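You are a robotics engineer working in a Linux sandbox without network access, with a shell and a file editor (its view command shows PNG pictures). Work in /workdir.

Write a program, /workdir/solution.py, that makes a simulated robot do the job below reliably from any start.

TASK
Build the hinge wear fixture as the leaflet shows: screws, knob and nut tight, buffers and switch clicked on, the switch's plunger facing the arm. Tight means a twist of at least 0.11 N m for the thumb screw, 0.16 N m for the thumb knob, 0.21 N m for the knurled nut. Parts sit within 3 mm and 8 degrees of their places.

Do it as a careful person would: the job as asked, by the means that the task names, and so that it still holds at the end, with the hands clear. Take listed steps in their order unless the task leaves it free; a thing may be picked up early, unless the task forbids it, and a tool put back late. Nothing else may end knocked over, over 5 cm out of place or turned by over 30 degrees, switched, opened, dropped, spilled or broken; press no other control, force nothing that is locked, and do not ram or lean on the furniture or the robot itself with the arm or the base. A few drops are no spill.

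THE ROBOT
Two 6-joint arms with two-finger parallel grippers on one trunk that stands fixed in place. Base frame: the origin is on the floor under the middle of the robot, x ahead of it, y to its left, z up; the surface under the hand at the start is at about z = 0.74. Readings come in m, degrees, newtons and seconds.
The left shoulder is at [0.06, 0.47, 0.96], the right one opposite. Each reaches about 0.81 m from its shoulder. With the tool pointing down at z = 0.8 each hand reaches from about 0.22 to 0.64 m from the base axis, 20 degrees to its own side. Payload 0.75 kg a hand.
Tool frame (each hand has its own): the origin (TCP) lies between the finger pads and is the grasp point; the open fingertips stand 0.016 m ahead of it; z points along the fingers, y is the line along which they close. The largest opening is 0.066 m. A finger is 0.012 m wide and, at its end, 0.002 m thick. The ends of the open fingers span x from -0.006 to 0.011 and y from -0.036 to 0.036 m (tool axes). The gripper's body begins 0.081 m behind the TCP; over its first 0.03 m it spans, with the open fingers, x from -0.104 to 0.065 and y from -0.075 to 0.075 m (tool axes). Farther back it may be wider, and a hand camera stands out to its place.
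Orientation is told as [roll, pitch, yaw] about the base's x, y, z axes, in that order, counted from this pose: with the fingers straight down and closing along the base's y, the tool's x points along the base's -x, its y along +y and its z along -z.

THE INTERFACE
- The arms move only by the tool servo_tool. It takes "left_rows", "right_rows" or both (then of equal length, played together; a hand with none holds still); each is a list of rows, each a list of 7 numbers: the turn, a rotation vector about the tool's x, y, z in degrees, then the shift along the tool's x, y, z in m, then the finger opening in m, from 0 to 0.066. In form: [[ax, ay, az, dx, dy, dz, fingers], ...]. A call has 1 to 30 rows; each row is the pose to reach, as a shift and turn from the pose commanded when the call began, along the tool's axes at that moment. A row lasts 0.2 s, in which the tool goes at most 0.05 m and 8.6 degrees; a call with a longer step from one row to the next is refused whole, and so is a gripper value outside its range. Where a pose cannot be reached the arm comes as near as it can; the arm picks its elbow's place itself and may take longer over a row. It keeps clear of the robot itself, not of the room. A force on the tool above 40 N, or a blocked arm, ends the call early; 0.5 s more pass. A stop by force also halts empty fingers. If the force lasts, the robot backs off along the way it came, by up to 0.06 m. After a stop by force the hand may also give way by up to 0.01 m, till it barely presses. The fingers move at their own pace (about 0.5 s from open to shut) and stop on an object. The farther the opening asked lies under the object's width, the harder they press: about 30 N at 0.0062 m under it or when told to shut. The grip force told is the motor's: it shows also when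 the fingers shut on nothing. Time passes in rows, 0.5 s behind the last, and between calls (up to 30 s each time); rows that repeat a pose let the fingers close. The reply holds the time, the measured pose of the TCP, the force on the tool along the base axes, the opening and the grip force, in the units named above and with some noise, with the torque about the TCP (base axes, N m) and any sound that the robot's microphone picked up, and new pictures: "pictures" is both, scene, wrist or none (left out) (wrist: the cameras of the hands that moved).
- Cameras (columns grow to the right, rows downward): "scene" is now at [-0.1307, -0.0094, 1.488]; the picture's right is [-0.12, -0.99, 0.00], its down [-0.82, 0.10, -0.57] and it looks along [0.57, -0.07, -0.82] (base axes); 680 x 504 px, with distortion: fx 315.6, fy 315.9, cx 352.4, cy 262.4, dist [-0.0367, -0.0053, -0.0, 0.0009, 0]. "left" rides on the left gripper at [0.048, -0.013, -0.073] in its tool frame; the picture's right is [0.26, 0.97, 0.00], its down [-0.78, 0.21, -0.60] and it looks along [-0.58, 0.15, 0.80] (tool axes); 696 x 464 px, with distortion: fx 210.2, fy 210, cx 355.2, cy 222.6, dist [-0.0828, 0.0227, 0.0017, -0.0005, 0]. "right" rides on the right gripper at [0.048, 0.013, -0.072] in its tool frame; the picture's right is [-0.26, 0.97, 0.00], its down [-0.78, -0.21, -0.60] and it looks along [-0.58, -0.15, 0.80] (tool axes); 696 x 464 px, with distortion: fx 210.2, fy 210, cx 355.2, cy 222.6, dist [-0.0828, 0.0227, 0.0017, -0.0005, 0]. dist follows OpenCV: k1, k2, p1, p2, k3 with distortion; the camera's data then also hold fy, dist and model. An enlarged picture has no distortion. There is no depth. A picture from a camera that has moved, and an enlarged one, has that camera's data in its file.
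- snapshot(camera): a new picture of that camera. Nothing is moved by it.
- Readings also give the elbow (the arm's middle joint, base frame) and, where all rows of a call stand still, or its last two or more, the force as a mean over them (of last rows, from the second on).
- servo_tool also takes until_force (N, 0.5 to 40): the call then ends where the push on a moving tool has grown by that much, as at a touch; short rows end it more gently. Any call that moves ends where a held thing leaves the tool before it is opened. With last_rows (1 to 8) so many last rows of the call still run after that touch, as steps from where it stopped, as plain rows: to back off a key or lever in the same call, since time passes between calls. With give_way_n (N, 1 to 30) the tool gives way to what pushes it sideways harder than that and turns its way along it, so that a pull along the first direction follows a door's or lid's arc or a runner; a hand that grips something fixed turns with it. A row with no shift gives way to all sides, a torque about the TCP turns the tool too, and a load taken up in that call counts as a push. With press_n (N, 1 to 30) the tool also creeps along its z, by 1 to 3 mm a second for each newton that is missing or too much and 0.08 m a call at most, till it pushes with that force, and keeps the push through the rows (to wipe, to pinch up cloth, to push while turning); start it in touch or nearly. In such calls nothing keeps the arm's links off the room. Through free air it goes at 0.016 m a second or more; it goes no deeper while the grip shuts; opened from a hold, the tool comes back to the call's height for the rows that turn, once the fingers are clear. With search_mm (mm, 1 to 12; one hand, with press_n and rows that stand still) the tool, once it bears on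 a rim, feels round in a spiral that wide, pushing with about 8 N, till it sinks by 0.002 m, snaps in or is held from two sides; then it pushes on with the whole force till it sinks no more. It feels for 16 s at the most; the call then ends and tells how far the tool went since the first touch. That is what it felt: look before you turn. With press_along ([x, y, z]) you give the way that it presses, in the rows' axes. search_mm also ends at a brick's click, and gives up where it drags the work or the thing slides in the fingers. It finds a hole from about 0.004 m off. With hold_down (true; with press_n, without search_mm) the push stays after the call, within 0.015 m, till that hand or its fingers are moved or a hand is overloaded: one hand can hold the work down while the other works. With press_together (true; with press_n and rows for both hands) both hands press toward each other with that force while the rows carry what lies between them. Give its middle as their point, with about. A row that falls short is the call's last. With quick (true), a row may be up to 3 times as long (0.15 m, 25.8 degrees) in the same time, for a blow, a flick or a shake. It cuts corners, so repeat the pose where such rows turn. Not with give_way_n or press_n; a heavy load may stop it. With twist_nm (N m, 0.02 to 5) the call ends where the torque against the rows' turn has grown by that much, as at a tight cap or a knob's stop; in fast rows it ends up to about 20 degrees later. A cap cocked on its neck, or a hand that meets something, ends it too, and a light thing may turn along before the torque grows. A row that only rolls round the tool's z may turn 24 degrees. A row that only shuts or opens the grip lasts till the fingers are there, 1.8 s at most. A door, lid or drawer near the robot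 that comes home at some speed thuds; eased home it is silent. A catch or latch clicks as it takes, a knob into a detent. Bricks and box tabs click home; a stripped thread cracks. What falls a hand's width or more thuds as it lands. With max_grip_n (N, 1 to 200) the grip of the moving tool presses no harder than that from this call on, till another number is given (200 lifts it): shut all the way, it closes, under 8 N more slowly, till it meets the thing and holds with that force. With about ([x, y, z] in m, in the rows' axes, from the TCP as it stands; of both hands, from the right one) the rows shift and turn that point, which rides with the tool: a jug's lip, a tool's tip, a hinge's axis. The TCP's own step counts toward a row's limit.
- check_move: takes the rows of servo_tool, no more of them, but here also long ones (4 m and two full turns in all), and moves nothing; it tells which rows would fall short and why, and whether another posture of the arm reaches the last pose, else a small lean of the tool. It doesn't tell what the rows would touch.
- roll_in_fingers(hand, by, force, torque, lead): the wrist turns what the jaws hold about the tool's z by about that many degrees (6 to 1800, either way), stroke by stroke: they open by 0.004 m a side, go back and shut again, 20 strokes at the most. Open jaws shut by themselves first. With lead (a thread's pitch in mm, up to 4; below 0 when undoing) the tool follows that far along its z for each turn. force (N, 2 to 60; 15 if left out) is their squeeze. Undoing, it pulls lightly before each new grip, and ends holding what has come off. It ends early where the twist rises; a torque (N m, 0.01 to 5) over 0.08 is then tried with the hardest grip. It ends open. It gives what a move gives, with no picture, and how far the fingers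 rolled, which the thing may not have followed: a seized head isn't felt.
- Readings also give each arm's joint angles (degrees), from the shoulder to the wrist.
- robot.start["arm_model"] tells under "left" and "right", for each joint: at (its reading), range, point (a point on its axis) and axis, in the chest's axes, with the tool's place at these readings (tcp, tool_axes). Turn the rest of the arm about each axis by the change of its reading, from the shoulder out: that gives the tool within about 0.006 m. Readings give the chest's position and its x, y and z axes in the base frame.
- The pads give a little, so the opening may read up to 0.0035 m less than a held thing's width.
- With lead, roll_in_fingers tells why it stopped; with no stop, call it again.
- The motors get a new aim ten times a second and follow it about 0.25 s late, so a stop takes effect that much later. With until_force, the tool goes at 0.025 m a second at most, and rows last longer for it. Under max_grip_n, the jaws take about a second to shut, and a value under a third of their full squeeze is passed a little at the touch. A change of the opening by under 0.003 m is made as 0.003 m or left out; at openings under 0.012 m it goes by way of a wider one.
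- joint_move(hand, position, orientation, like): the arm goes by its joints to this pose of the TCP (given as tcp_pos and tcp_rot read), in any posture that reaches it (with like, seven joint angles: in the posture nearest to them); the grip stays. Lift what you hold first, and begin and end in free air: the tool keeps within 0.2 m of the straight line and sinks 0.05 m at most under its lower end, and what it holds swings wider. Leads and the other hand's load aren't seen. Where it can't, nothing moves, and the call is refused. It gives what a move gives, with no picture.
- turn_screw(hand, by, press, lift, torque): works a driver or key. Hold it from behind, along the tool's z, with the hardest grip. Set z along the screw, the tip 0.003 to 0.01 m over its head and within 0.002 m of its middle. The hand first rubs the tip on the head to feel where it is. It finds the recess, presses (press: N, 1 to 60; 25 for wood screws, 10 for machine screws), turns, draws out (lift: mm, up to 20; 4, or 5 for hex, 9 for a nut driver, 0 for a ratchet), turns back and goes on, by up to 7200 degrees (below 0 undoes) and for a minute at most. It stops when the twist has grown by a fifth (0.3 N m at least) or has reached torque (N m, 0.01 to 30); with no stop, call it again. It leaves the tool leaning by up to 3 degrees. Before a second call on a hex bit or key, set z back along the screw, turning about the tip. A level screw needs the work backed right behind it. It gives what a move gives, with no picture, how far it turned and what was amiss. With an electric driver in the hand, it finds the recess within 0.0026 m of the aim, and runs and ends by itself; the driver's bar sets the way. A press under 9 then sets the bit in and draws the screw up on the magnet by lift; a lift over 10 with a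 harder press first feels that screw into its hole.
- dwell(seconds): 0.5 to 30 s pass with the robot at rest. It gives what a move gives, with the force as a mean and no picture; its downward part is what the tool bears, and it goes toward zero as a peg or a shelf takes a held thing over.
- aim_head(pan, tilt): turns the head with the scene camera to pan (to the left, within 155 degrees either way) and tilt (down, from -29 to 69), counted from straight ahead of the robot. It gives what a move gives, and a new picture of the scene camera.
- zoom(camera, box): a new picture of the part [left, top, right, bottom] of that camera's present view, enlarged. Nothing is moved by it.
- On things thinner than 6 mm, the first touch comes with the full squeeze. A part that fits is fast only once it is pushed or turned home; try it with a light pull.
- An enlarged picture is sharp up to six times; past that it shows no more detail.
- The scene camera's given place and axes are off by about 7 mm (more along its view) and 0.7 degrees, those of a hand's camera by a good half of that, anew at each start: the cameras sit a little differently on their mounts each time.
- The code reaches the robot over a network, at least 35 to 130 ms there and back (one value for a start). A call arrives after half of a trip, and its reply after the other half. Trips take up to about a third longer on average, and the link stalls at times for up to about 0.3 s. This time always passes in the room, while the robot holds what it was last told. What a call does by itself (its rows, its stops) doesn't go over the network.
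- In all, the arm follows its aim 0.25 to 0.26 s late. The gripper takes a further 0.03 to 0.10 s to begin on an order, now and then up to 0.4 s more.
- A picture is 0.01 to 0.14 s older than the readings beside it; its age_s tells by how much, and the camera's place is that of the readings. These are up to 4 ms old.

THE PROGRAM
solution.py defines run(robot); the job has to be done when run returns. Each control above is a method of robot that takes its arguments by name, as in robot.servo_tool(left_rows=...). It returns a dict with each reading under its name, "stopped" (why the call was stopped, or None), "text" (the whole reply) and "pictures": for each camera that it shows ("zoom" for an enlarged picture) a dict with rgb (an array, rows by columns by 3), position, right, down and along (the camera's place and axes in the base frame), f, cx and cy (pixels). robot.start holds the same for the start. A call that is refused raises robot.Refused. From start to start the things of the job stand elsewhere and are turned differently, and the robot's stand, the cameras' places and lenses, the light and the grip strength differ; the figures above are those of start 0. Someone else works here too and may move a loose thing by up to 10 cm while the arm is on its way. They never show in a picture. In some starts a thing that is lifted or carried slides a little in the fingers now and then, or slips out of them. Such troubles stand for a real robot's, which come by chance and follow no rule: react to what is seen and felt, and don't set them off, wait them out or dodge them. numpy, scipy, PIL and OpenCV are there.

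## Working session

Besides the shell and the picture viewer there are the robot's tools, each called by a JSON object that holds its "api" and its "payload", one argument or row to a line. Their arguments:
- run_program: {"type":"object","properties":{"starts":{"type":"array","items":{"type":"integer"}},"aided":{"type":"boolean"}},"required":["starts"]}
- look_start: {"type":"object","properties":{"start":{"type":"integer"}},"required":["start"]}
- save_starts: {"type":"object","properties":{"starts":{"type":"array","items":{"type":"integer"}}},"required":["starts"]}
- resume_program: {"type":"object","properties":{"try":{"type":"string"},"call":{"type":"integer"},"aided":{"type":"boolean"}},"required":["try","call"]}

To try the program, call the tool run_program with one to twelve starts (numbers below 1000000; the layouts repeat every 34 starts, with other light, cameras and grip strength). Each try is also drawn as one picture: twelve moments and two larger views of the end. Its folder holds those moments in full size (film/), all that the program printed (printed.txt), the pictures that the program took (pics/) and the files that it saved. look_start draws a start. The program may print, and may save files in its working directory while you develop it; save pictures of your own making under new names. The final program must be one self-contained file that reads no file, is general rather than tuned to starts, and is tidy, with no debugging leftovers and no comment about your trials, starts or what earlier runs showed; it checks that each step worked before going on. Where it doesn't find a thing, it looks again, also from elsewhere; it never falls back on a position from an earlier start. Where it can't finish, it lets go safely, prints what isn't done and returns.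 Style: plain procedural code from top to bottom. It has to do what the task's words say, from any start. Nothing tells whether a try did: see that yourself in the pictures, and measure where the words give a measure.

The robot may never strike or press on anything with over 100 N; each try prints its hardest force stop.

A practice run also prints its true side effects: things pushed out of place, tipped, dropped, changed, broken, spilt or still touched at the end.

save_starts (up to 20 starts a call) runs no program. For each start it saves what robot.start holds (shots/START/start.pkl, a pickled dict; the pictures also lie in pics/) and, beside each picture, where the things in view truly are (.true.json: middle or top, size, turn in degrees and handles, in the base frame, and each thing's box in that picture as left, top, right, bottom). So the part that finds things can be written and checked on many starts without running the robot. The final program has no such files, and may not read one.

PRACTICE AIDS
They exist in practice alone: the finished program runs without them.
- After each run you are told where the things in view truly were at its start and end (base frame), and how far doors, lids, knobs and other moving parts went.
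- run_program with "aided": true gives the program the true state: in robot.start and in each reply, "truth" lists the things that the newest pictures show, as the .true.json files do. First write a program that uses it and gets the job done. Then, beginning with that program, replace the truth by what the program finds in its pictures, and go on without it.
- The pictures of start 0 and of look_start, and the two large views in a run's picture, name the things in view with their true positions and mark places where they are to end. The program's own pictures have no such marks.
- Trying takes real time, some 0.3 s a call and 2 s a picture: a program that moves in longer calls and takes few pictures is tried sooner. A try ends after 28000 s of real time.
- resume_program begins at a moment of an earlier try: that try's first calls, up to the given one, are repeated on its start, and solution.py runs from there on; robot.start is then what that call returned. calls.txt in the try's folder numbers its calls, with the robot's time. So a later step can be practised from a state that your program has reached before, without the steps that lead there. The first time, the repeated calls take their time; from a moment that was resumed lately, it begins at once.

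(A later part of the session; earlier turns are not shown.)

```bash
cd /workdir/src; cat p1_geom.py p2_shapes.py p3_fit.py
```

```text
"""Builds the hinge wear fixture.

Lengths are in mm and angles in degrees. Poses are 4 x 4 matrices in the base frame, with z counted
from the table top. Things are found by fitting the outlines of their shapes to the pictures.
"""
from itertools import product
from types import SimpleNamespace as Record

import cv2
import numpy as np
from scipy.spatial import ConvexHull
from scipy.spatial.transform import Rotation

TABLE_HEIGHT = 740.0
HANDS = ("left", "right")
state = Record()


class Trouble(Exception):
    """A step did not work."""


# ---------------------------------------------------------------------------------------- poses

def shift(x=0.0, y=0.0, z=0.0):
    x, y, z = np.broadcast_arrays(x, y, z)
    T = np.tile(np.eye(4), x.shape + (1, 1))
    T[..., 0, 3], T[..., 1, 3], T[..., 2, 3] = x, y, z
    return T


def turn(axis, angle):
    angle = np.radians(angle)
    i, j = {"x": (1, 2), "y": (2, 0), "z": (0, 1)}[axis]
    T = np.tile(np.eye(4), np.shape(angle) + (1, 1))
    T[..., i, i] = T[..., j, j] = np.cos(angle)
    T[..., j, i], T[..., i, j] = np.sin(angle), -np.sin(angle)
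    return T


def pose(R, position):
    T = shift(*position)
    T[:3, :3] = R
    return T


inverse = np.linalg.inv
length = np.linalg.norm


def moved(T, points):
    return np.asarray(points, float) @ T[:3, :3].T + T[:3, 3]


def from_twist(x):
    """The pose of a rotation vector and a shift."""
    return pose(Rotation.from_rotvec(x[:3], degrees=True).as_matrix(), x[3:])


def to_twist(T):
    return np.concatenate([Rotation.from_matrix(T[..., :3, :3]).as_rotvec(degrees=True), T[..., :3, 3]], -1)


def angle_between(a, b):
    return np.degrees(np.arctan2(length(np.cross(a, b), axis=-1), np.sum(a * b, -1)))


def lean(T):
    return angle_between(T[..., :3, 2], np.array([0, 0, 1.0]))


def heading(v):
    return np.degrees(np.arctan2(v[..., 1], v[..., 0]))


def wrapped(angle):
    return (angle + 180) % 360 - 180


def aligning(a, b):
    """The smallest rotation that takes the direction a to b."""
    axis = np.cross(a, b)
    return from_twist(np.r_[axis / max(length(axis), 1e-9) * angle_between(a, b), 0, 0, 0])


# --------------------------------------------------------------------------------------- shapes

def solid(points, seen=True, opaque=True):
    """A convex piece of a shape."""
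    points = np.asarray(points, float)
    hull = ConvexHull(points)
    faces = hull.equations
    edges = [(corners[k - 1], corners[k - 2], f, others[k])
             for f, (corners, others) in enumerate(zip(hull.simplices, hull.neighbors)) for k in range(3)
             if others[k] > f and faces[f, :3] @ faces[others[k], :3] < 1 - 1e-9]
    return Record(points=points, middle=points.mean(0), faces=faces, edges=np.array(edges), seen=seen,
                  opaque=opaque, planes=np.unique(faces.round(6), axis=0))


def mark(points, facing=1):
    """A closed line on a face that looks up or down, such as the rim of a hole."""
    return Record(points=points, middle=points.mean(0), planes=None, facing=facing, seen=True, opaque=False)


def box(x0, x1, y0, y1, z0, z1, bevel=0):
    if bevel:
        c = bevel
        return (box(x0, x1, y0 + c, y1 - c, z0 + c, z1 - c) + box(x0 + c, x1 - c, y0, y1, z0 + c, z1 - c)
                + box(x0 + c, x1 - c, y0 + c, y1 - c, z0, z1))
    return [(x, y, z) for x in (x0, x1) for y in (y0, y1) for z in (z0, z1)]


def circle(r, z, x=0, y=0):
    a = np.arange(32) * np.pi / 16
    return np.c_[x + r * np.cos(a), y + r * np.sin(a), np.full(32, z)]


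def cylinder(r, z0, z1, bevel=0, x=0, y=0):
    rings = [(r - bevel, z0), (r, z0 + bevel), (r, z1 - bevel), (r - bevel, z1)] if bevel else [(r, z0), (r, z1)]
    return np.vstack([circle(a, z, x, y) for a, z in rings])


def corners(shape):
    return np.vstack([piece.points for piece in shape])


def ring_shape(r, low, high, bore, hub=0):
    """A ring, perhaps on a narrower hub that goes down to z = 0."""
    shape = [solid(cylinder(r, low, high)), mark(circle(r, high)), mark(circle(bore, high)), mark(circle(r, low), -1)]
    if hub:
        return shape + [solid(cylinder(hub, 0.3, low + 0.5)), mark(circle(hub, 0.3), -1), mark(circle(bore, 0.3), -1)]
    return shape + [mark(circle(bore, low), -1)]


def rectangle(x0, x1, y, z):
    return mark(np.array([(x0, -y, z), (x1, -y, z), (x1, y, z), (x0, y, z)], float))


def finger_shape(opening):
    shape = []
    for side in (1, -1):
        g = opening / 2
        neck = [(-16.2, g + 3.9, -25), (16.3, g + 3.9, -25), (-16.2, g + 14, -25), (16.3, g + 20, -25)]
        shape.append(solid(np.array(box(-1.9, 8.1, g, g + 1.65, 15.7, 15.7) + neck) * [1, side, 1]))
    return shape


def filled(low, high, step):
    """Points that fill the space between two rectangles, each given as x0, x1, y0, y1, z."""
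    def spread(a, b, size):
        return np.linspace(a, b, int(abs(size) / step) + 2)
    return np.array([(x, y, z) for x0, x1, y0, y1, z in spread(low, high, high[4] - low[4])
                     for x in spread(x0, x1, x1 - x0) for y in spread(y0, y1, y1 - y0)])


def make_thing(name, colours, shape, width=0.0, grips=(), spins=None, even=False):
    """A thing of the job. The first colour is that of its first piece, the last one that of the others.

    It is gripped across the width, best at the first of the grips. Without spins to grip it at, it is round.
    An even thing has two like ends.
    """
    solids = [piece for piece in shape if piece.planes is not None]
    bounds = [(piece.points.min(0), piece.points.max(0)) for piece in solids]
    cloud = np.vstack([filled([a[0], b[0], a[1], b[1], a[2]], [a[0], b[0], a[1], b[1], b[2]], 12) for a, b in bounds])
    return Record(name=name, colours=colours.split(), shape=shape, solids=solids, width=width,
                  grips=np.array(grips, float), round=spins is None, spins=spins or [0], even=even,
                  stands="screw" not in name, cloud=cloud, middle=(cloud.min(0) + cloud.max(0)) / 2,
                  height=cloud[:, 2].max(), T=None, base=None, fast=False, guesses=[])


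def make_ring(name, colour, r, height, grips, bore=4.55, hub=0, hub_height=0):
    ring = make_thing(name, colour, ring_shape(r, hub_height + 0.3, height - 0.3, bore, hub), 2 * r,
                      [(0, 0, z) for z in grips], even=not hub)
    ring.height = height
    return ring


def make_things():
    fixture = [solid(box(-155, 155, -75, 75, 1.7, 16.2, 2.8)),
               solid(box(-140.8, -53.2, -30.8, 30.8, 16, 42.5), opaque=False),
               solid(box(-140, -54, -30, 30, 16, 39.4), seen=False),
               solid(box(-3.3, 43.3, 37.7, 66.3, 16, 54.9)),
               solid(box(73.2, 97, -24.5, 24.5, 16, 61.6))]
    bracket = [solid(box(-62, 18, -27, 27, 0, 5, 0.5)), solid(cylinder(4, 4.5, 85, 1)), rectangle(-61.5, 17.5, 26.5, 5)]
    for side in (1, -1):
        fixture += [solid(box(73.2, 97, 19.8 * side, 25 * side, 61.6, 69)),
                    solid(cylinder(7.85, 15, 55.2, 0.8, 128.1, 50 * side)),
                    solid(cylinder(3.85, 54, 67, 1, 128.1, 50 * side)), mark(circle(3, 39.5, -123, 20 * side))]
        bracket.append(mark(circle(3.8, 5, -48, 20 * side)))
    rack = [solid(box(-25, 195, -25, 75, 0, 8)), solid(cylinder(10.7, 7.5, 21, 0, 0, 50)), mark(circle(7.3, 21, 0, 50))]
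    for x in (0, 60):
        rack.append(solid(box(x - 5.4, x + 5.4, -17.6, 17.6, 7.5, 16)))
    for x in (120, 170):
        rack += [solid(cylinder(5, 7.5, 25, 0, x)), mark(circle(3.4, 25, x))]
    door_arm = [solid(box(-20, 190, -17, 17, 0, 10)), solid(cylinder(4, 9.5, 65, 1, 160)), mark(circle(7.4, 10)),
                rectangle(-20, 190, 17, 10)]
    screw = [solid(cylinder(10, 12.9, 28, 1.45)), solid(cylinder(2.8, 0, 13.5, 1.2)), solid(cylinder(5.5, 12, 13.5)),
             mark(circle(8.5, 28)), mark(circle(5.5, 12), -1)]
    switch = [solid(box(-20, 20, -11, 11, 0, 27, 1.2)),
              solid(moved(shift(z=18) @ turn("x", 90), cylinder(5, 10, 21, 0.8)))]
    buffer = [solid(np.vstack([cylinder(11, 0, 18.7), circle(8.05, 21.7)])), mark(circle(8.05, 21.7)),
              mark(circle(4, 0), -1)]
    things = [make_thing("fixture", "navy grey", fixture, spins=[0]), make_thing("rack", "wood", rack, spins=[0]),
              make_thing("bracket", "brass grey", bracket, 8, [(0, 0, 55)], range(0, 360, 15)),
              make_thing("door arm", "grey grey", door_arm, 34, [(90, 0, 8)], [180]),
              make_thing("switch", "green grey", switch, 40, [(0, 0, 17)], (90, 270)),
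              make_ring("black disc", "black", 28, 12, [9], 4.8), make_ring("silver disc", "grey", 23, 12, [9], 4.8),
              make_ring("gold disc", "gold/brass", 18, 12, [9], 4.8),
              make_ring("knob", "blue", 16.2, 16, (12, 7), 4.3, 9, 5.6),
              make_ring("nut", "black", 14.2, 16, (12, 7), 4.3, 8, 5.6),
              make_ring("bearing", "yellow/gold", 14, 14, [9.5]), make_ring("sleeve", "red", 9, 20, [10])]
    for which in ("first", "second"):
        things += [make_thing(which + " screw", "purple grey", screw, 19, [(0, 0, 22)]),
                   make_thing(which + " buffer", "orange", buffer, 22, [(0, 0, 11)])]
    things += [make_ring("thrust washer", "copper", 13, 4, (3, 7)), make_ring("top washer", "grey", 11, 4, (3, 7)),
               make_ring("bush", "grey", 12, 18.6, (17, 10), hub=7, hub_height=10.7)]
    return {thing.name: thing for thing in things}
# --------------------------------------------------------------------------- fitting to pictures

WIDE = (32, 24, 24, 16, 16, 12, 12, 8, 8, 6, 4, 2, 1.2, 1)


def make_view(rgb, T, f, centre):
    """A pinhole picture taken from the pose T."""
    soft = cv2.GaussianBlur(rgb.astype(np.float32), (0, 0), 0.8)
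    r, g, b = cv2.split(soft)
    return Record(rgb=rgb, soft=soft, T=T, f=f, centre=np.array(centre, float), blockers=[],
                  layers=np.dstack([(r + g + b) / 3, r - b, 1.2 * g - 0.6 * (r + b)]))


def told_pose(picture):
    u, _, vt = np.linalg.svd(np.stack([picture["right"], picture["down"], picture["along"]], 1))
    return pose(u @ vt, np.array(picture["position"]) * 1000 - [0, 0, TABLE_HEIGHT])


def project(view, points):
    local = moved(inverse(view.T), points)
    return local[..., :2] / np.maximum(local[..., 2:], 1) * view.f + view.centre


def hidden(shape, eye, points, margin):
    """Which points the shape, grown by the margin, hides from the eye."""
    result = np.zeros(len(points), bool)
    for piece in shape:
        if piece.opaque:
            normals, offsets = piece.planes[:, :3], piece.planes[:, 3] - margin
            a, b = normals @ eye + offsets, points @ normals.T + offsets
            crossing = a / np.where(a == b, 1e-9, a - b)
            enter = np.where(a > 0, np.where(b < 0, crossing, 2), 0).max(1)
            result |= enter < np.where((a <= 0) & (b > 0), crossing, 1).min(1)
    return result


def outline(shape, eye, step):
    """Points on the shape's visible outline, and the outline's outward normals as seen from the eye."""
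    found = []
    for k, piece in enumerate(shape): #D
    #F for piece in shape:
        sight = eye - piece.middle
        if piece.planes is not None and piece.seen:
            front = piece.faces[:, :3] @ eye + piece.faces[:, 3] > 0
            first, second = piece.edges[front[piece.edges[:, 2]] != front[piece.edges[:, 3]], :2].T
        elif piece.planes is None and sight[2] * piece.facing > 0.2 * length(sight):
            first = np.arange(len(piece.points))
            second = np.roll(first, 1)
        else:
            continue
        a, b = piece.points[first], piece.points[second]
        normals = np.cross(a - eye, b - eye)
        spans = length(normals, axis=1) / length(a - eye, axis=1) / length(b - eye, axis=1)
        normals *= np.sign(normals @ sight)[:, None]
        ends = np.cumsum(spans)
        places = np.arange(step / 2, ends[-1] if len(ends) else 0, step)
        i = np.searchsorted(ends, places)
        found.append(np.c_[b[i] + (a[i] - b[i]) * ((ends[i] - places) / spans[i])[:, None], normals[i]])
        found[-1] = np.c_[found[-1], np.full(len(i), k), second[i], first[i], (ends[i] - places) / spans[i]] #D
    found = np.vstack(found)
    found = found[~hidden(shape, eye, found[:, :3], -0.2)]
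    state.raw = found #D
    return found[:, :3], found[:, 3:6]


def edge_profiles(view, shape, T, reach):
    """The picture's contrast across the shape's outline, up to reach pixels to either side."""
    M = inverse(view.T) @ T
    points, normals = outline(shape, inverse(M)[:3, 3], (3 if view.f < 800 else 5) / view.f)
    points = moved(T, points)
    pixels = project(view, points)
    keep = np.all((pixels > 3) & (pixels < np.array(view.rgb.shape[1::-1]) - 4), axis=1)
    for other, where, margin in view.blockers:
        back = inverse(where)
        keep[keep] = ~hidden(other, moved(back, view.T[:3, 3]), moved(back, points[keep]), margin)
    if keep.sum() < 8:
        return None
    state.raw = state.raw[keep] #D
    points, pixels, normals = points[keep], pixels[keep], (normals[keep] @ M[:3, :3].T)[:, :2]
    normals /= length(normals, axis=1)[:, None]
    across = pixels[:, None] + normals[:, None] * np.arange(-reach - 1, reach + 2)[:, None]
    values = sum(cv2.remap(view.layers, (across + k * normals[:, None, ::-1] * [-1, 1]).astype(np.float32), None,
                           cv2.INTER_LINEAR, borderMode=cv2.BORDER_REPLICATE) for k in (-1.5, 0, 1.5)) / 3
    contrast = length(values[:, 2:] - values[:, :-2], axis=2) / (values[:, :, 0].mean(1)[:, None] + 40)
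    local = moved(inverse(view.T), points)
    slopes = np.c_[normals, -(normals * local[:, :2]).sum(1) / local[:, 2]] * view.f / local[:, 2:]
    slopes = slopes @ view.T[:3, :3].T
    return Record(points=points, pixels=pixels, normals=normals, contrast=contrast, slopes=slopes)


def freedom(centre, turns, shifts, frame=np.eye(4)):
    """The likely errors of a pose: turns about the centre and shifts, along the frame's axes."""
    axes = frame[:3, :3].T
    turns, shifts = axes * np.reshape(turns, (-1, 1)), axes * np.reshape(shifts, (-1, 1))
    return np.vstack([np.c_[turns, np.cross(centre, np.radians(turns))], np.c_[0 * shifts, shifts]])


def fit(view, shape, T, errors, search=0, widths=(6, 3, 1.5, 1)):
    """Moves the shape from the pose T, within its likely errors, onto the picture's edges."""
    def jacobian(edges):
        motions = np.cross(np.radians(errors[None, :, :3]), edges.points[:, None]) + errors[None, :, 3:]
        return np.einsum("nk,njk->nj", edges.slopes, motions)

    def stepped(T, dx):
        x = dx @ errors
        centre = T[:3, 3]
        return shift(*centre + x[3:] + np.cross(np.radians(x[:3]), centre)) @ from_twist(np.r_[x[:3], -0 * centre]) \
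            @ shift(*-centre) @ T

    missed = Record(T=T, support=0.0, count=0)
    x, unit = np.zeros(len(errors)), np.eye(len(errors))
    if search:
        edges = edge_profiles(view, shape, T, search)
        if edges is None:
            return missed
        votes = cv2.GaussianBlur(cv2.dilate(np.minimum(edges.contrast, 0.25), np.ones((1, 3))), (7, 1), 1.5)
        steps = np.linspace(-0.7 * search, 0.7 * search, min(2 * search, 41))
        steps = np.stack(np.meshgrid(steps, steps), -1).reshape(-1, 2)
        cells = np.clip(np.rint(steps @ edges.normals.T).astype(int) + search, 0, 2 * search)
        best = steps[votes[np.arange(len(votes)), cells].sum(1).argmax()]
        J = jacobian(edges)
        x = np.linalg.solve(J.T @ J / 50 + unit, J.T @ (edges.normals @ best) / 50)
        T = stepped(T, x)
    for width in widths:
        reach = int(3 * width + 2)
        edges = edge_profiles(view, shape, T, reach)
        if edges is None:
            return missed
        a, b, c = edges.contrast[:, :-2], edges.contrast[:, 1:-1], edges.contrast[:, 2:]
        peak = (b > a) & (b >= c) & (b > 0.04)
        offsets = np.arange(1 - reach, reach) + 0.5 * peak * (a - c) / np.minimum(a - 2 * b + c, -1e-9)
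        J, dx = jacobian(edges), 0 * x
        for _ in range(4):
            pull = peak * np.minimum(b, 0.3) * np.exp(-0.5 * ((offsets - (J @ dx)[:, None]) / width) ** 2)
            weights = pull.sum(1) / (pull.sum(1) + 0.05)
            misses = (pull * offsets).sum(1) / (pull.sum(1) + 1e-9)
            weighted = J.T * weights / (4 * width ** 2)
            dx = np.linalg.solve(weighted @ J + unit, weighted @ misses - x)
        x, T = x + dx, stepped(T, dx)
    return Record(T=T, support=float(np.mean(weights > 0.5)), count=len(weights), strain=length(x),
                  edges=edges, weights=weights, J=J, r=misses - J @ dx, raw=state.raw, #D
                  spread=errors.T @ inverse(weighted @ J + unit) @ errors)


def best_fit(fits):
    return max(fits, key=lambda found: found.support)
```

```bash
cd /workdir/src; cat p4_arm.py p5_calib.py
```

```text
# ----------------------------------------------------------------------------------------- arms

SHOULDER = {"left": np.array([60, 470, 220.0]), "right": np.array([60, -470, 220.0])}
JOINT_SIGNS = {"left": np.array([-1, 1, 1, -1, 1, -1]), "right": np.ones(6)}
JOINT_AXES = "zyyzyz"
LINKS = [shift(), shift(60, 0, 300), shift(0, 0, 300), shift(), shift(), shift(0, 0, 199.4)]
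UPPER_ARM, FOREARM, HAND_LENGTH = np.hypot(60, 300), 300.0, 199.4
TOOL_DOWN = turn("y", 180)
FULL_OPENING = 66.0
JOINT_GIVE = np.array([0.7, 0.19, 0.175, 1.5, 0.2, 6.6])  # degrees for each N m


def link_poses(hand, q):
    """The poses behind each of the six joints, and the tool's."""
    T, poses = shift(*SHOULDER[hand]), []
    for j in range(6):
        poses.append(T @ turn(JOINT_AXES[j], q[..., j]))
        T = poses[-1] @ LINKS[j]
    return poses + [T]


def forward(hand, q):
    return link_poses(hand, q)[6]


def backward(hand, T):
    """The joint angles for tool poses; NaN where they are out of reach."""
    wrist = T[..., :3, 3] - HAND_LENGTH * T[..., :3, 2] - SHOULDER[hand]
    radius = length(wrist[..., :2], axis=-1)
    bend = (radius ** 2 + wrist[..., 2] ** 2 - UPPER_ARM ** 2 - FOREARM ** 2) / (2 * UPPER_ARM * FOREARM)
    bend = np.arccos(np.where(abs(bend) < 1, bend, np.nan))
    upper = np.arctan2(radius, wrist[..., 2]) - np.arctan2(FOREARM * np.sin(bend), UPPER_ARM + FOREARM * np.cos(bend))
    offset = np.degrees(np.arctan2(60, 300))
    q1, q2, q3 = heading(wrist), np.degrees(upper) - offset, np.degrees(bend) + offset
    R = turn("y", -q2 - q3) @ turn("z", -q1) @ T
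    q5 = np.degrees(np.arccos(np.clip(R[..., 2, 2], -1, 1)))
    return np.stack([q1, q2, q3, heading(R[..., :2, 2]), q5, heading(R[..., 2, :2] * [-1, 1])], -1)


def jacobian(hand, q):
    """The tool's turn and shift for one degree of each joint."""
    poses = link_poses(hand, q)
    axes = np.array([T[:3, "xyz".index(axis)] for T, axis in zip(poses, JOINT_AXES)])
    levers = poses[6][:3, 3] - np.array([T[:3, 3] for T in poses[:6]])
    return np.vstack([axes.T, np.radians(np.cross(axes, levers)).T])


def weight_torques(q):
    """What the arm's own weight loads its joints with, in N m."""
    upper, fore = np.radians(q[..., 1]), np.radians(q[..., 1] + q[..., 2])
    roll, pitch = np.radians(q[..., 3]), np.radians(q[..., 4])
    hand = 0.7 * (np.sin(fore) * np.cos(pitch) + np.cos(fore) * np.sin(pitch) * np.cos(roll))
    elbow = hand + 3.8 * np.sin(fore)
    shoulder = elbow + 20.6 * (0.06 * np.cos(upper) + 0.3 * np.sin(upper))
    wrist = 0.7 * (np.cos(fore) * np.sin(pitch) + np.sin(fore) * np.cos(pitch) * np.cos(roll))
    return np.stack([0 * upper, shoulder, elbow, -0.7 * np.sin(fore) * np.sin(pitch) * np.sin(roll), wrist,
                     0 * upper], -1)


def read_joints(hand, reply):
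    """The joint angles, refined by the finer readings of the tool's and the elbow's place."""
    q = np.array(reply[hand + "_joint angles"])[[0, 1, 3, 4, 5, 6]] * JOINT_SIGNS[hand]
    poses, J = link_poses(hand, q), jacobian(hand, q)
    tool, elbow = (np.array(reply[hand + key]) * 1000 - [0, 0, TABLE_HEIGHT] for key in ("_tcp_pos", "_elbow"))
    R = Rotation.from_euler("xyz", reply[hand + "_tcp_rot"], degrees=True).as_matrix() @ TOOL_DOWN[:3, :3]
    swing = np.radians(np.cross(J[:3].T, poses[2][:3, 3] - SHOULDER[hand])).T * [1, 1, 0, 0, 0, 0]
    A = np.vstack([J[3:] / 0.1, swing / 0.1, J[:3] / 0.04, np.eye(6) / 0.04])
    b = np.r_[(tool - poses[6][:3, 3]) / 0.1, (elbow - poses[2][:3, 3]) / 0.1,
              Rotation.from_matrix(R @ poses[6][:3, :3].T).as_rotvec(degrees=True) / 0.04, np.zeros(6)]
    return q + np.linalg.lstsq(A, b, rcond=None)[0]


def take_readings(reply):
    state.reply = reply
    state.clicked |= "click" in reply["text"]
    for hand, arm in state.arms.items():
        arm.q = read_joints(hand, reply)
        arm.gap = reply[hand + "_finger_gap"] * 1000
    return reply


def joint_errors(errors, q):
    return errors[6:12] + errors[12:18] * weight_torques(q)


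def base_error(hand, errors):
    return shift(*SHOULDER[hand]) @ from_twist(errors[:6]) @ shift(*-SHOULDER[hand])


def true_tool(hand, q=None, errors=None):
    """Where the tool really is at the given, else the present, joint readings."""
    arm = state.arms[hand]
    q, errors = arm.q if q is None else q, arm.errors if errors is None else errors
    return base_error(hand, errors) @ forward(hand, q + joint_errors(errors, q))


def joints_for(hand, T):
    """The joint readings at which the tool really is at the poses T."""
    errors = state.arms[hand].errors
    q = backward(hand, inverse(base_error(hand, errors)) @ T)
    return q - joint_errors(errors, q - errors[6:12])


def droop(q):
    """How far the joints come to rest beyond their command, friction aside."""
    return np.array([0, 0.15, 0.115, 0.7, 0.6, 0]) * weight_torques(q)


def friction(q):
    """How far the joints trail their command by friction."""
    return np.array([0.08, 0.3, 0.15, 0.14, 0.16, 0.17]) + np.array([0, 0.07, 0.075, 0, 0, 0]) * abs(weight_torques(q))


def bend(hand, q, force):
    """How far the joints' commands have to lie beyond their place for the tool to push with the force."""
    return JOINT_GIVE * (np.degrees(force) / 1000 @ jacobian(hand, q)[3:])


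def send(commands, openings=None, **options):
    """Plays lists of joint commands, one row each, for one or both hands. Only a twist may stop them."""
    for first in range(0, len(next(iter(commands.values()))), 30):
        rows = {}
        for hand, path in commands.items():
            arm, path = state.arms[hand], np.array(path[first:first + 30])
            steps = to_twist(inverse(forward(hand, arm.command)) @ forward(hand, path)) / [1, 1, 1, 1000, 1000, 1000]
            gaps = openings[first:first + 30] if openings else [arm.opening] * len(path)
            rows[hand + "_rows"] = [step + [gap / 1000] for step, gap in zip(steps.tolist(), gaps)]
        reply = take_readings(state.robot.servo_tool(**rows, **options))
        for hand, path in commands.items():
            state.arms[hand].command = path[first:first + 30][-1]
            state.arms[hand].opening = rows[hand + "_rows"][-1][6] * 1000
        log("send", {h: (state.arms[h].command, state.arms[h].q) for h in commands}, options, reply) #D
        if reply["stopped"] or "out of reach" in reply["text"]:
            for hand in commands:
                anchor(hand)
            if reply["stopped"] and "torque grew" not in reply["stopped"]:
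                raise Trouble(f"the arm was stopped: {reply['stopped']}")
            break
    return reply


def spaced(hand, commands, speed):
    """Rows from the present command through the given ones, at that share of the top speed."""
    rows, last = [], state.arms[hand].command
    for q in commands:
        line = np.linspace(last, q, 9)
        T = forward(hand, line)
        steps = to_twist(inverse(T[:-1]) @ T[1:])
        size = 8 * max(length(steps[:, :3], axis=1).max() / 8.2, length(steps[:, 3:], axis=1).max() / 47)
        rows += list(np.linspace(last, q, int(size / speed) + 2)[1:])
        last = q
    return rows


def aimed(start, goals):
    """Joint commands that bring the joints from start through the goals in spite of droop and friction."""
    goals = np.array(goals)
    ways = np.clip(np.diff(np.vstack([start, goals]), axis=0) / 0.12, -1, 1)
    return goals - droop(goals) + ways * friction(goals)


def travel(hand, goals, speed=0.8):
    """Moves through joint readings."""
    rows = spaced(hand, aimed(state.arms[hand].q, goals), speed)
    send({hand: rows + rows[-1:]})


def relax(hand):
    """Stops pushing."""
    travel(hand, [state.arms[hand].q], 0.3)


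def anchor(hand):
    """Commands the present pose anew, so that the command is known again."""
    arm = state.arms[hand]
    arm.command = arm.q - droop(arm.q)
    T = forward(hand, arm.command)
    angles = Rotation.from_matrix((T @ TOOL_DOWN)[:3, :3]).as_euler("xyz", degrees=True)
    take_readings(state.robot.joint_move(hand=hand, position=((T[:3, 3] + [0, 0, TABLE_HEIGHT]) / 1000).tolist(),
                                         orientation=angles.tolist(), like=list(state.reply[hand + "_joint angles"])))


def set_opening(hand, opening):
    arm = state.arms[hand]
    arm.opening = min(opening, FULL_OPENING)
    send({hand: [arm.command] * 3})


def parking(hand):
    return backward(hand, shift(300, 500 if hand == "left" else -500, 310) @ TOOL_DOWN)


# -------------------------------------------------------------------------------- hand cameras

def camera_pose(hand, q=None, errors=None):
    arm = state.arms[hand]
    errors = arm.errors if errors is None else errors
    return true_tool(hand, q, errors) @ from_twist(errors[18:]) @ arm.mount


def zoomed(camera, bounds, T=None):
    picture = state.robot.zoom(camera=camera, box=[float(x) for x in bounds])["pictures"]["zoom"]
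    log("zoom", camera, picture) #D
    return make_view(picture["rgb"], told_pose(picture) if T is None else T, picture["f"],
                     (picture["cx"], picture["cy"]))


def hand_view(hand, points, border):
    """An enlarged picture from the hand's camera around the points, with the fingers marked as in the way."""
    arm = state.arms[hand]
    lens, size = arm.lens, np.array(arm.lens.rgb.shape[1::-1])
    lens.T = camera_pose(hand)
    pixels = project(lens, points)
    low, high = np.clip(pixels.min(0) - border, 0, size), np.clip(pixels.max(0) + border, 0, size)
    half = size / 2 * np.clip(np.max((high - low) / size), 1 / 5, 1)
    middle = np.clip((low + high) / 2, half, size - half)
    view = zoomed(hand, np.r_[middle - half, middle + half], lens.T)
    view.blockers.append((finger_shape(arm.gap) + finger_roots(arm.gap), true_tool(hand), 1.5))
    return view


def finger_roots(opening):
    g = opening / 2
    return [solid(np.array(box(-16, 18, g + 3, g + 21, -25, -25) + box(-27, 27, g, g + 30, -81, -48)) * [1, side, 1])
            for side in (1, -1)]


def start_up(robot):
    state.robot, state.arms, state.things, state.clicked = robot, {}, make_things(), False
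    state.fixture, state.scene_error = state.things["fixture"], np.eye(4)
    for hand in HANDS:
        q, picture = read_joints(hand, robot.start), robot.start["pictures"][hand]
        state.arms[hand] = Record(errors=np.zeros(24), opening=FULL_OPENING, held=None,
                                  mount=inverse(forward(hand, q)) @ told_pose(picture),
                                  lens=make_view(picture["rgb"], None, picture["f"], (picture["cx"], picture["cy"])))
    take_readings(robot.start)
    for hand in HANDS:
        anchor(hand)
        travel(hand, [parking(hand)])


# ---------------------------------------------------------------------------------- calibration

# The likely errors of an arm: its base, its joint readings, their growth with load, its camera's mount.
ARM_ERRORS = np.r_[0.4, 0.4, 0.3, 5, 5, 6, 0.01, 0.8, 0.8, 1.5, 1.5, 4,
                   0.001, 0.05, 0.08, 0.2, 0.2, 0.001, 0.5, 0.5, 0.5, 3, 3, 3]


def tool_poses(bearing, tilt, spin):
    """Tool orientations whose fingers lean by tilt from straight down toward the bearing."""
    return turn("z", bearing) @ turn("y", 180 - np.asarray(tilt)) @ turn("z", spin)


def grid(*values):
    return [v.ravel() for v in np.meshgrid(*values, indexing="ij")]


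def comfortable(q):
    """Whether joint angles keep away from the limits and from the stretched postures."""
    with np.errstate(invalid="ignore"):
        return np.all((q > [-110, -50, 27, -100, 14, -162]) & (q < [110, 90, 150, 100, 118, 162]), axis=-1)


def sighting(view, found, T, slack):
    """A fit of a thing whose pose is T, with the weights of its errors in the camera's frame."""
    to_camera = inverse(view.T)
    R, p = to_camera[:3, :3], to_camera[:3, 3]
    change = np.block([[R, np.zeros((3, 3))], [np.radians(np.cross(p, R.T).T), R]])
    noise = change @ found.spread @ change.T + np.diag(np.repeat(slack, 3) ** 2)
    return Record(seen=to_camera @ found.T, weights=inverse(np.linalg.cholesky(noise)))


def solve_calibration():
    """Finds the errors of both arms and the fixture's pose that explain all sightings best."""
    def unpack(x):
        errors = dict(zip(HANDS, x[:48].reshape(2, 24) * ARM_ERRORS))
        return errors, state.first_guess @ from_twist(np.array([0, 0, 3, 20, 20, 0]) * x[[48, 48, 48, 49, 50, 48]])

    def residuals(x):
        errors, fixture = unpack(x)
        result = [x]
        for hand, arm in state.arms.items():
            mount = from_twist(errors[hand][18:]) @ arm.mount
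            result.append(arm.fingers.weights @ to_twist(arm.fingers.seen @ mount))
            if arm.sightings:
                cameras = camera_pose(hand, np.array([s.q for s in arm.sightings]), errors[hand])
                misses = to_twist(np.array([s.seen for s in arm.sightings]) @ inverse(fixture) @ cameras)
                misses = np.einsum("nij,nj->ni", np.array([s.weights for s in arm.sightings]), misses)
                result.append(misses.ravel())
        return np.concatenate(result)

    x = state.calibration
    for repeat in range(3):
        r = residuals(x)
        J = np.array([residuals(x + 1e-4 * step) - r for step in np.eye(len(x))]).T / 1e-4
        sizes = np.mean(r[len(x):].reshape(-1, 6) ** 2, 1) if repeat else np.zeros((len(r) - len(x)) // 6)
        trust = np.r_[np.ones(len(x)), np.repeat(1 + sizes / 4, 6) ** -0.5]
        x = x - np.linalg.lstsq(J * trust[:, None], r * trust, rcond=None)[0]
    state.calibration = x
    state.calres = residuals(x) #D
    errors, state.fixture.T = unpack(x)
    for hand, arm in state.arms.items():
        arm.errors = errors[hand]


def sight_fingers(hand):
    set_opening(hand, 30)
    T, shape = true_tool(hand), finger_shape(state.arms[hand].gap)
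    view = hand_view(hand, moved(T, corners(shape)), 10)
    view.blockers = []
    found = fit(view, shape, T, freedom(T[:3, 3], 0.5, 3), search=40, widths=(8, 4, 2, 1, 1))
    show("fingers", view, found) #D
    state.arms[hand].fingers = sighting(view, found, T, (0.1, 0.5))


def calibration_postures(hand, count):
    """Postures as unlike each other as can be, from which the hand's camera sees the fixture."""
    target = moved(state.fixture.T, [0, 0, 30])
    side, tilt, spin, distance = grid((-50, -25, 0, 25, 50), (0, 15, 30, 45, 60), range(-135, 136, 45), (230, 300, 400))
    T = tool_poses(heading(target - SHOULDER[hand]) + side, tilt, spin)
    sight = state.arms[hand].mount[:3, 3] + distance[:, None] * [-0.17, 0, 0.985]
    T[:, :3, 3] = target - np.einsum("nij,nj->ni", T[:, :3, :3], sight)
    q = joints_for(hand, T)
    body = np.array([T @ [x, y, -100, 1] for x in (-104, 65) for y in (-75, 75)])
    free = (T[:, 2, 3] > 150) & (body[..., 2].min(0) > 150) & (body[..., 0].max(0) < target[0] + 60)
    q = q[comfortable(q) & free & (abs(q[:, 3]) < 60) & (T[:, 1, 3] * np.sign(SHOULDER[hand][1]) > -80)]
    scaled = q * [2, 2, 1.5, 1, 1.5, 0.6]
    chosen = [np.argmin(length(scaled - scaled.mean(0), axis=1))]
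    while len(chosen) < count:
        chosen.append(np.argmax(length(scaled[:, None] - scaled[chosen], axis=2).min(1)))
    return [q[chosen[0]]] + sorted(q[chosen[1:]], key=lambda angles: angles[5])


def calibrate():
    """Learns the errors of both arms from pictures of the fixture."""
    fixture = state.fixture
    state.first_guess, state.calibration = fixture.T, np.zeros(51)
    for hand, arm in state.arms.items():
        arm.sightings = []
        sight_fingers(hand)
        arm.opening = FULL_OPENING
    solve_calibration()
    for hand, arm in state.arms.items():
        for q in calibration_postures(hand, 10):
            travel(hand, [q])
            view = hand_view(hand, moved(fixture.T, corners(fixture.shape)), 25)
            errors = np.vstack([freedom(view.T[:3, 3], 3, 10), freedom(fixture.T[:3, 3], 1, 3)])
            found = Record(support=0)
            for roll, search in ((0, 0), (0, 70), (5, 0), (-5, 0), (5, 70), (-5, 70)):
                if found.support < 0.8:
                    start = view.T @ turn("z", roll) @ inverse(view.T) @ fixture.T
                    found = best_fit([found, fit(view, fixture.shape, start, errors, search, WIDE)])
            show("calibration", view, found) #D
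            if found.support > 0.7 and found.count > 100:
                arm.sightings.append(sighting(view, found, fixture.T, (0.06, 0.25)))
                arm.sightings[-1].q = arm.q
                solve_calibration()
        travel(hand, [parking(hand)])
        if len(arm.sightings) < 4:
            raise Trouble(f"the {hand} hand's camera does not make out the fixture")
```

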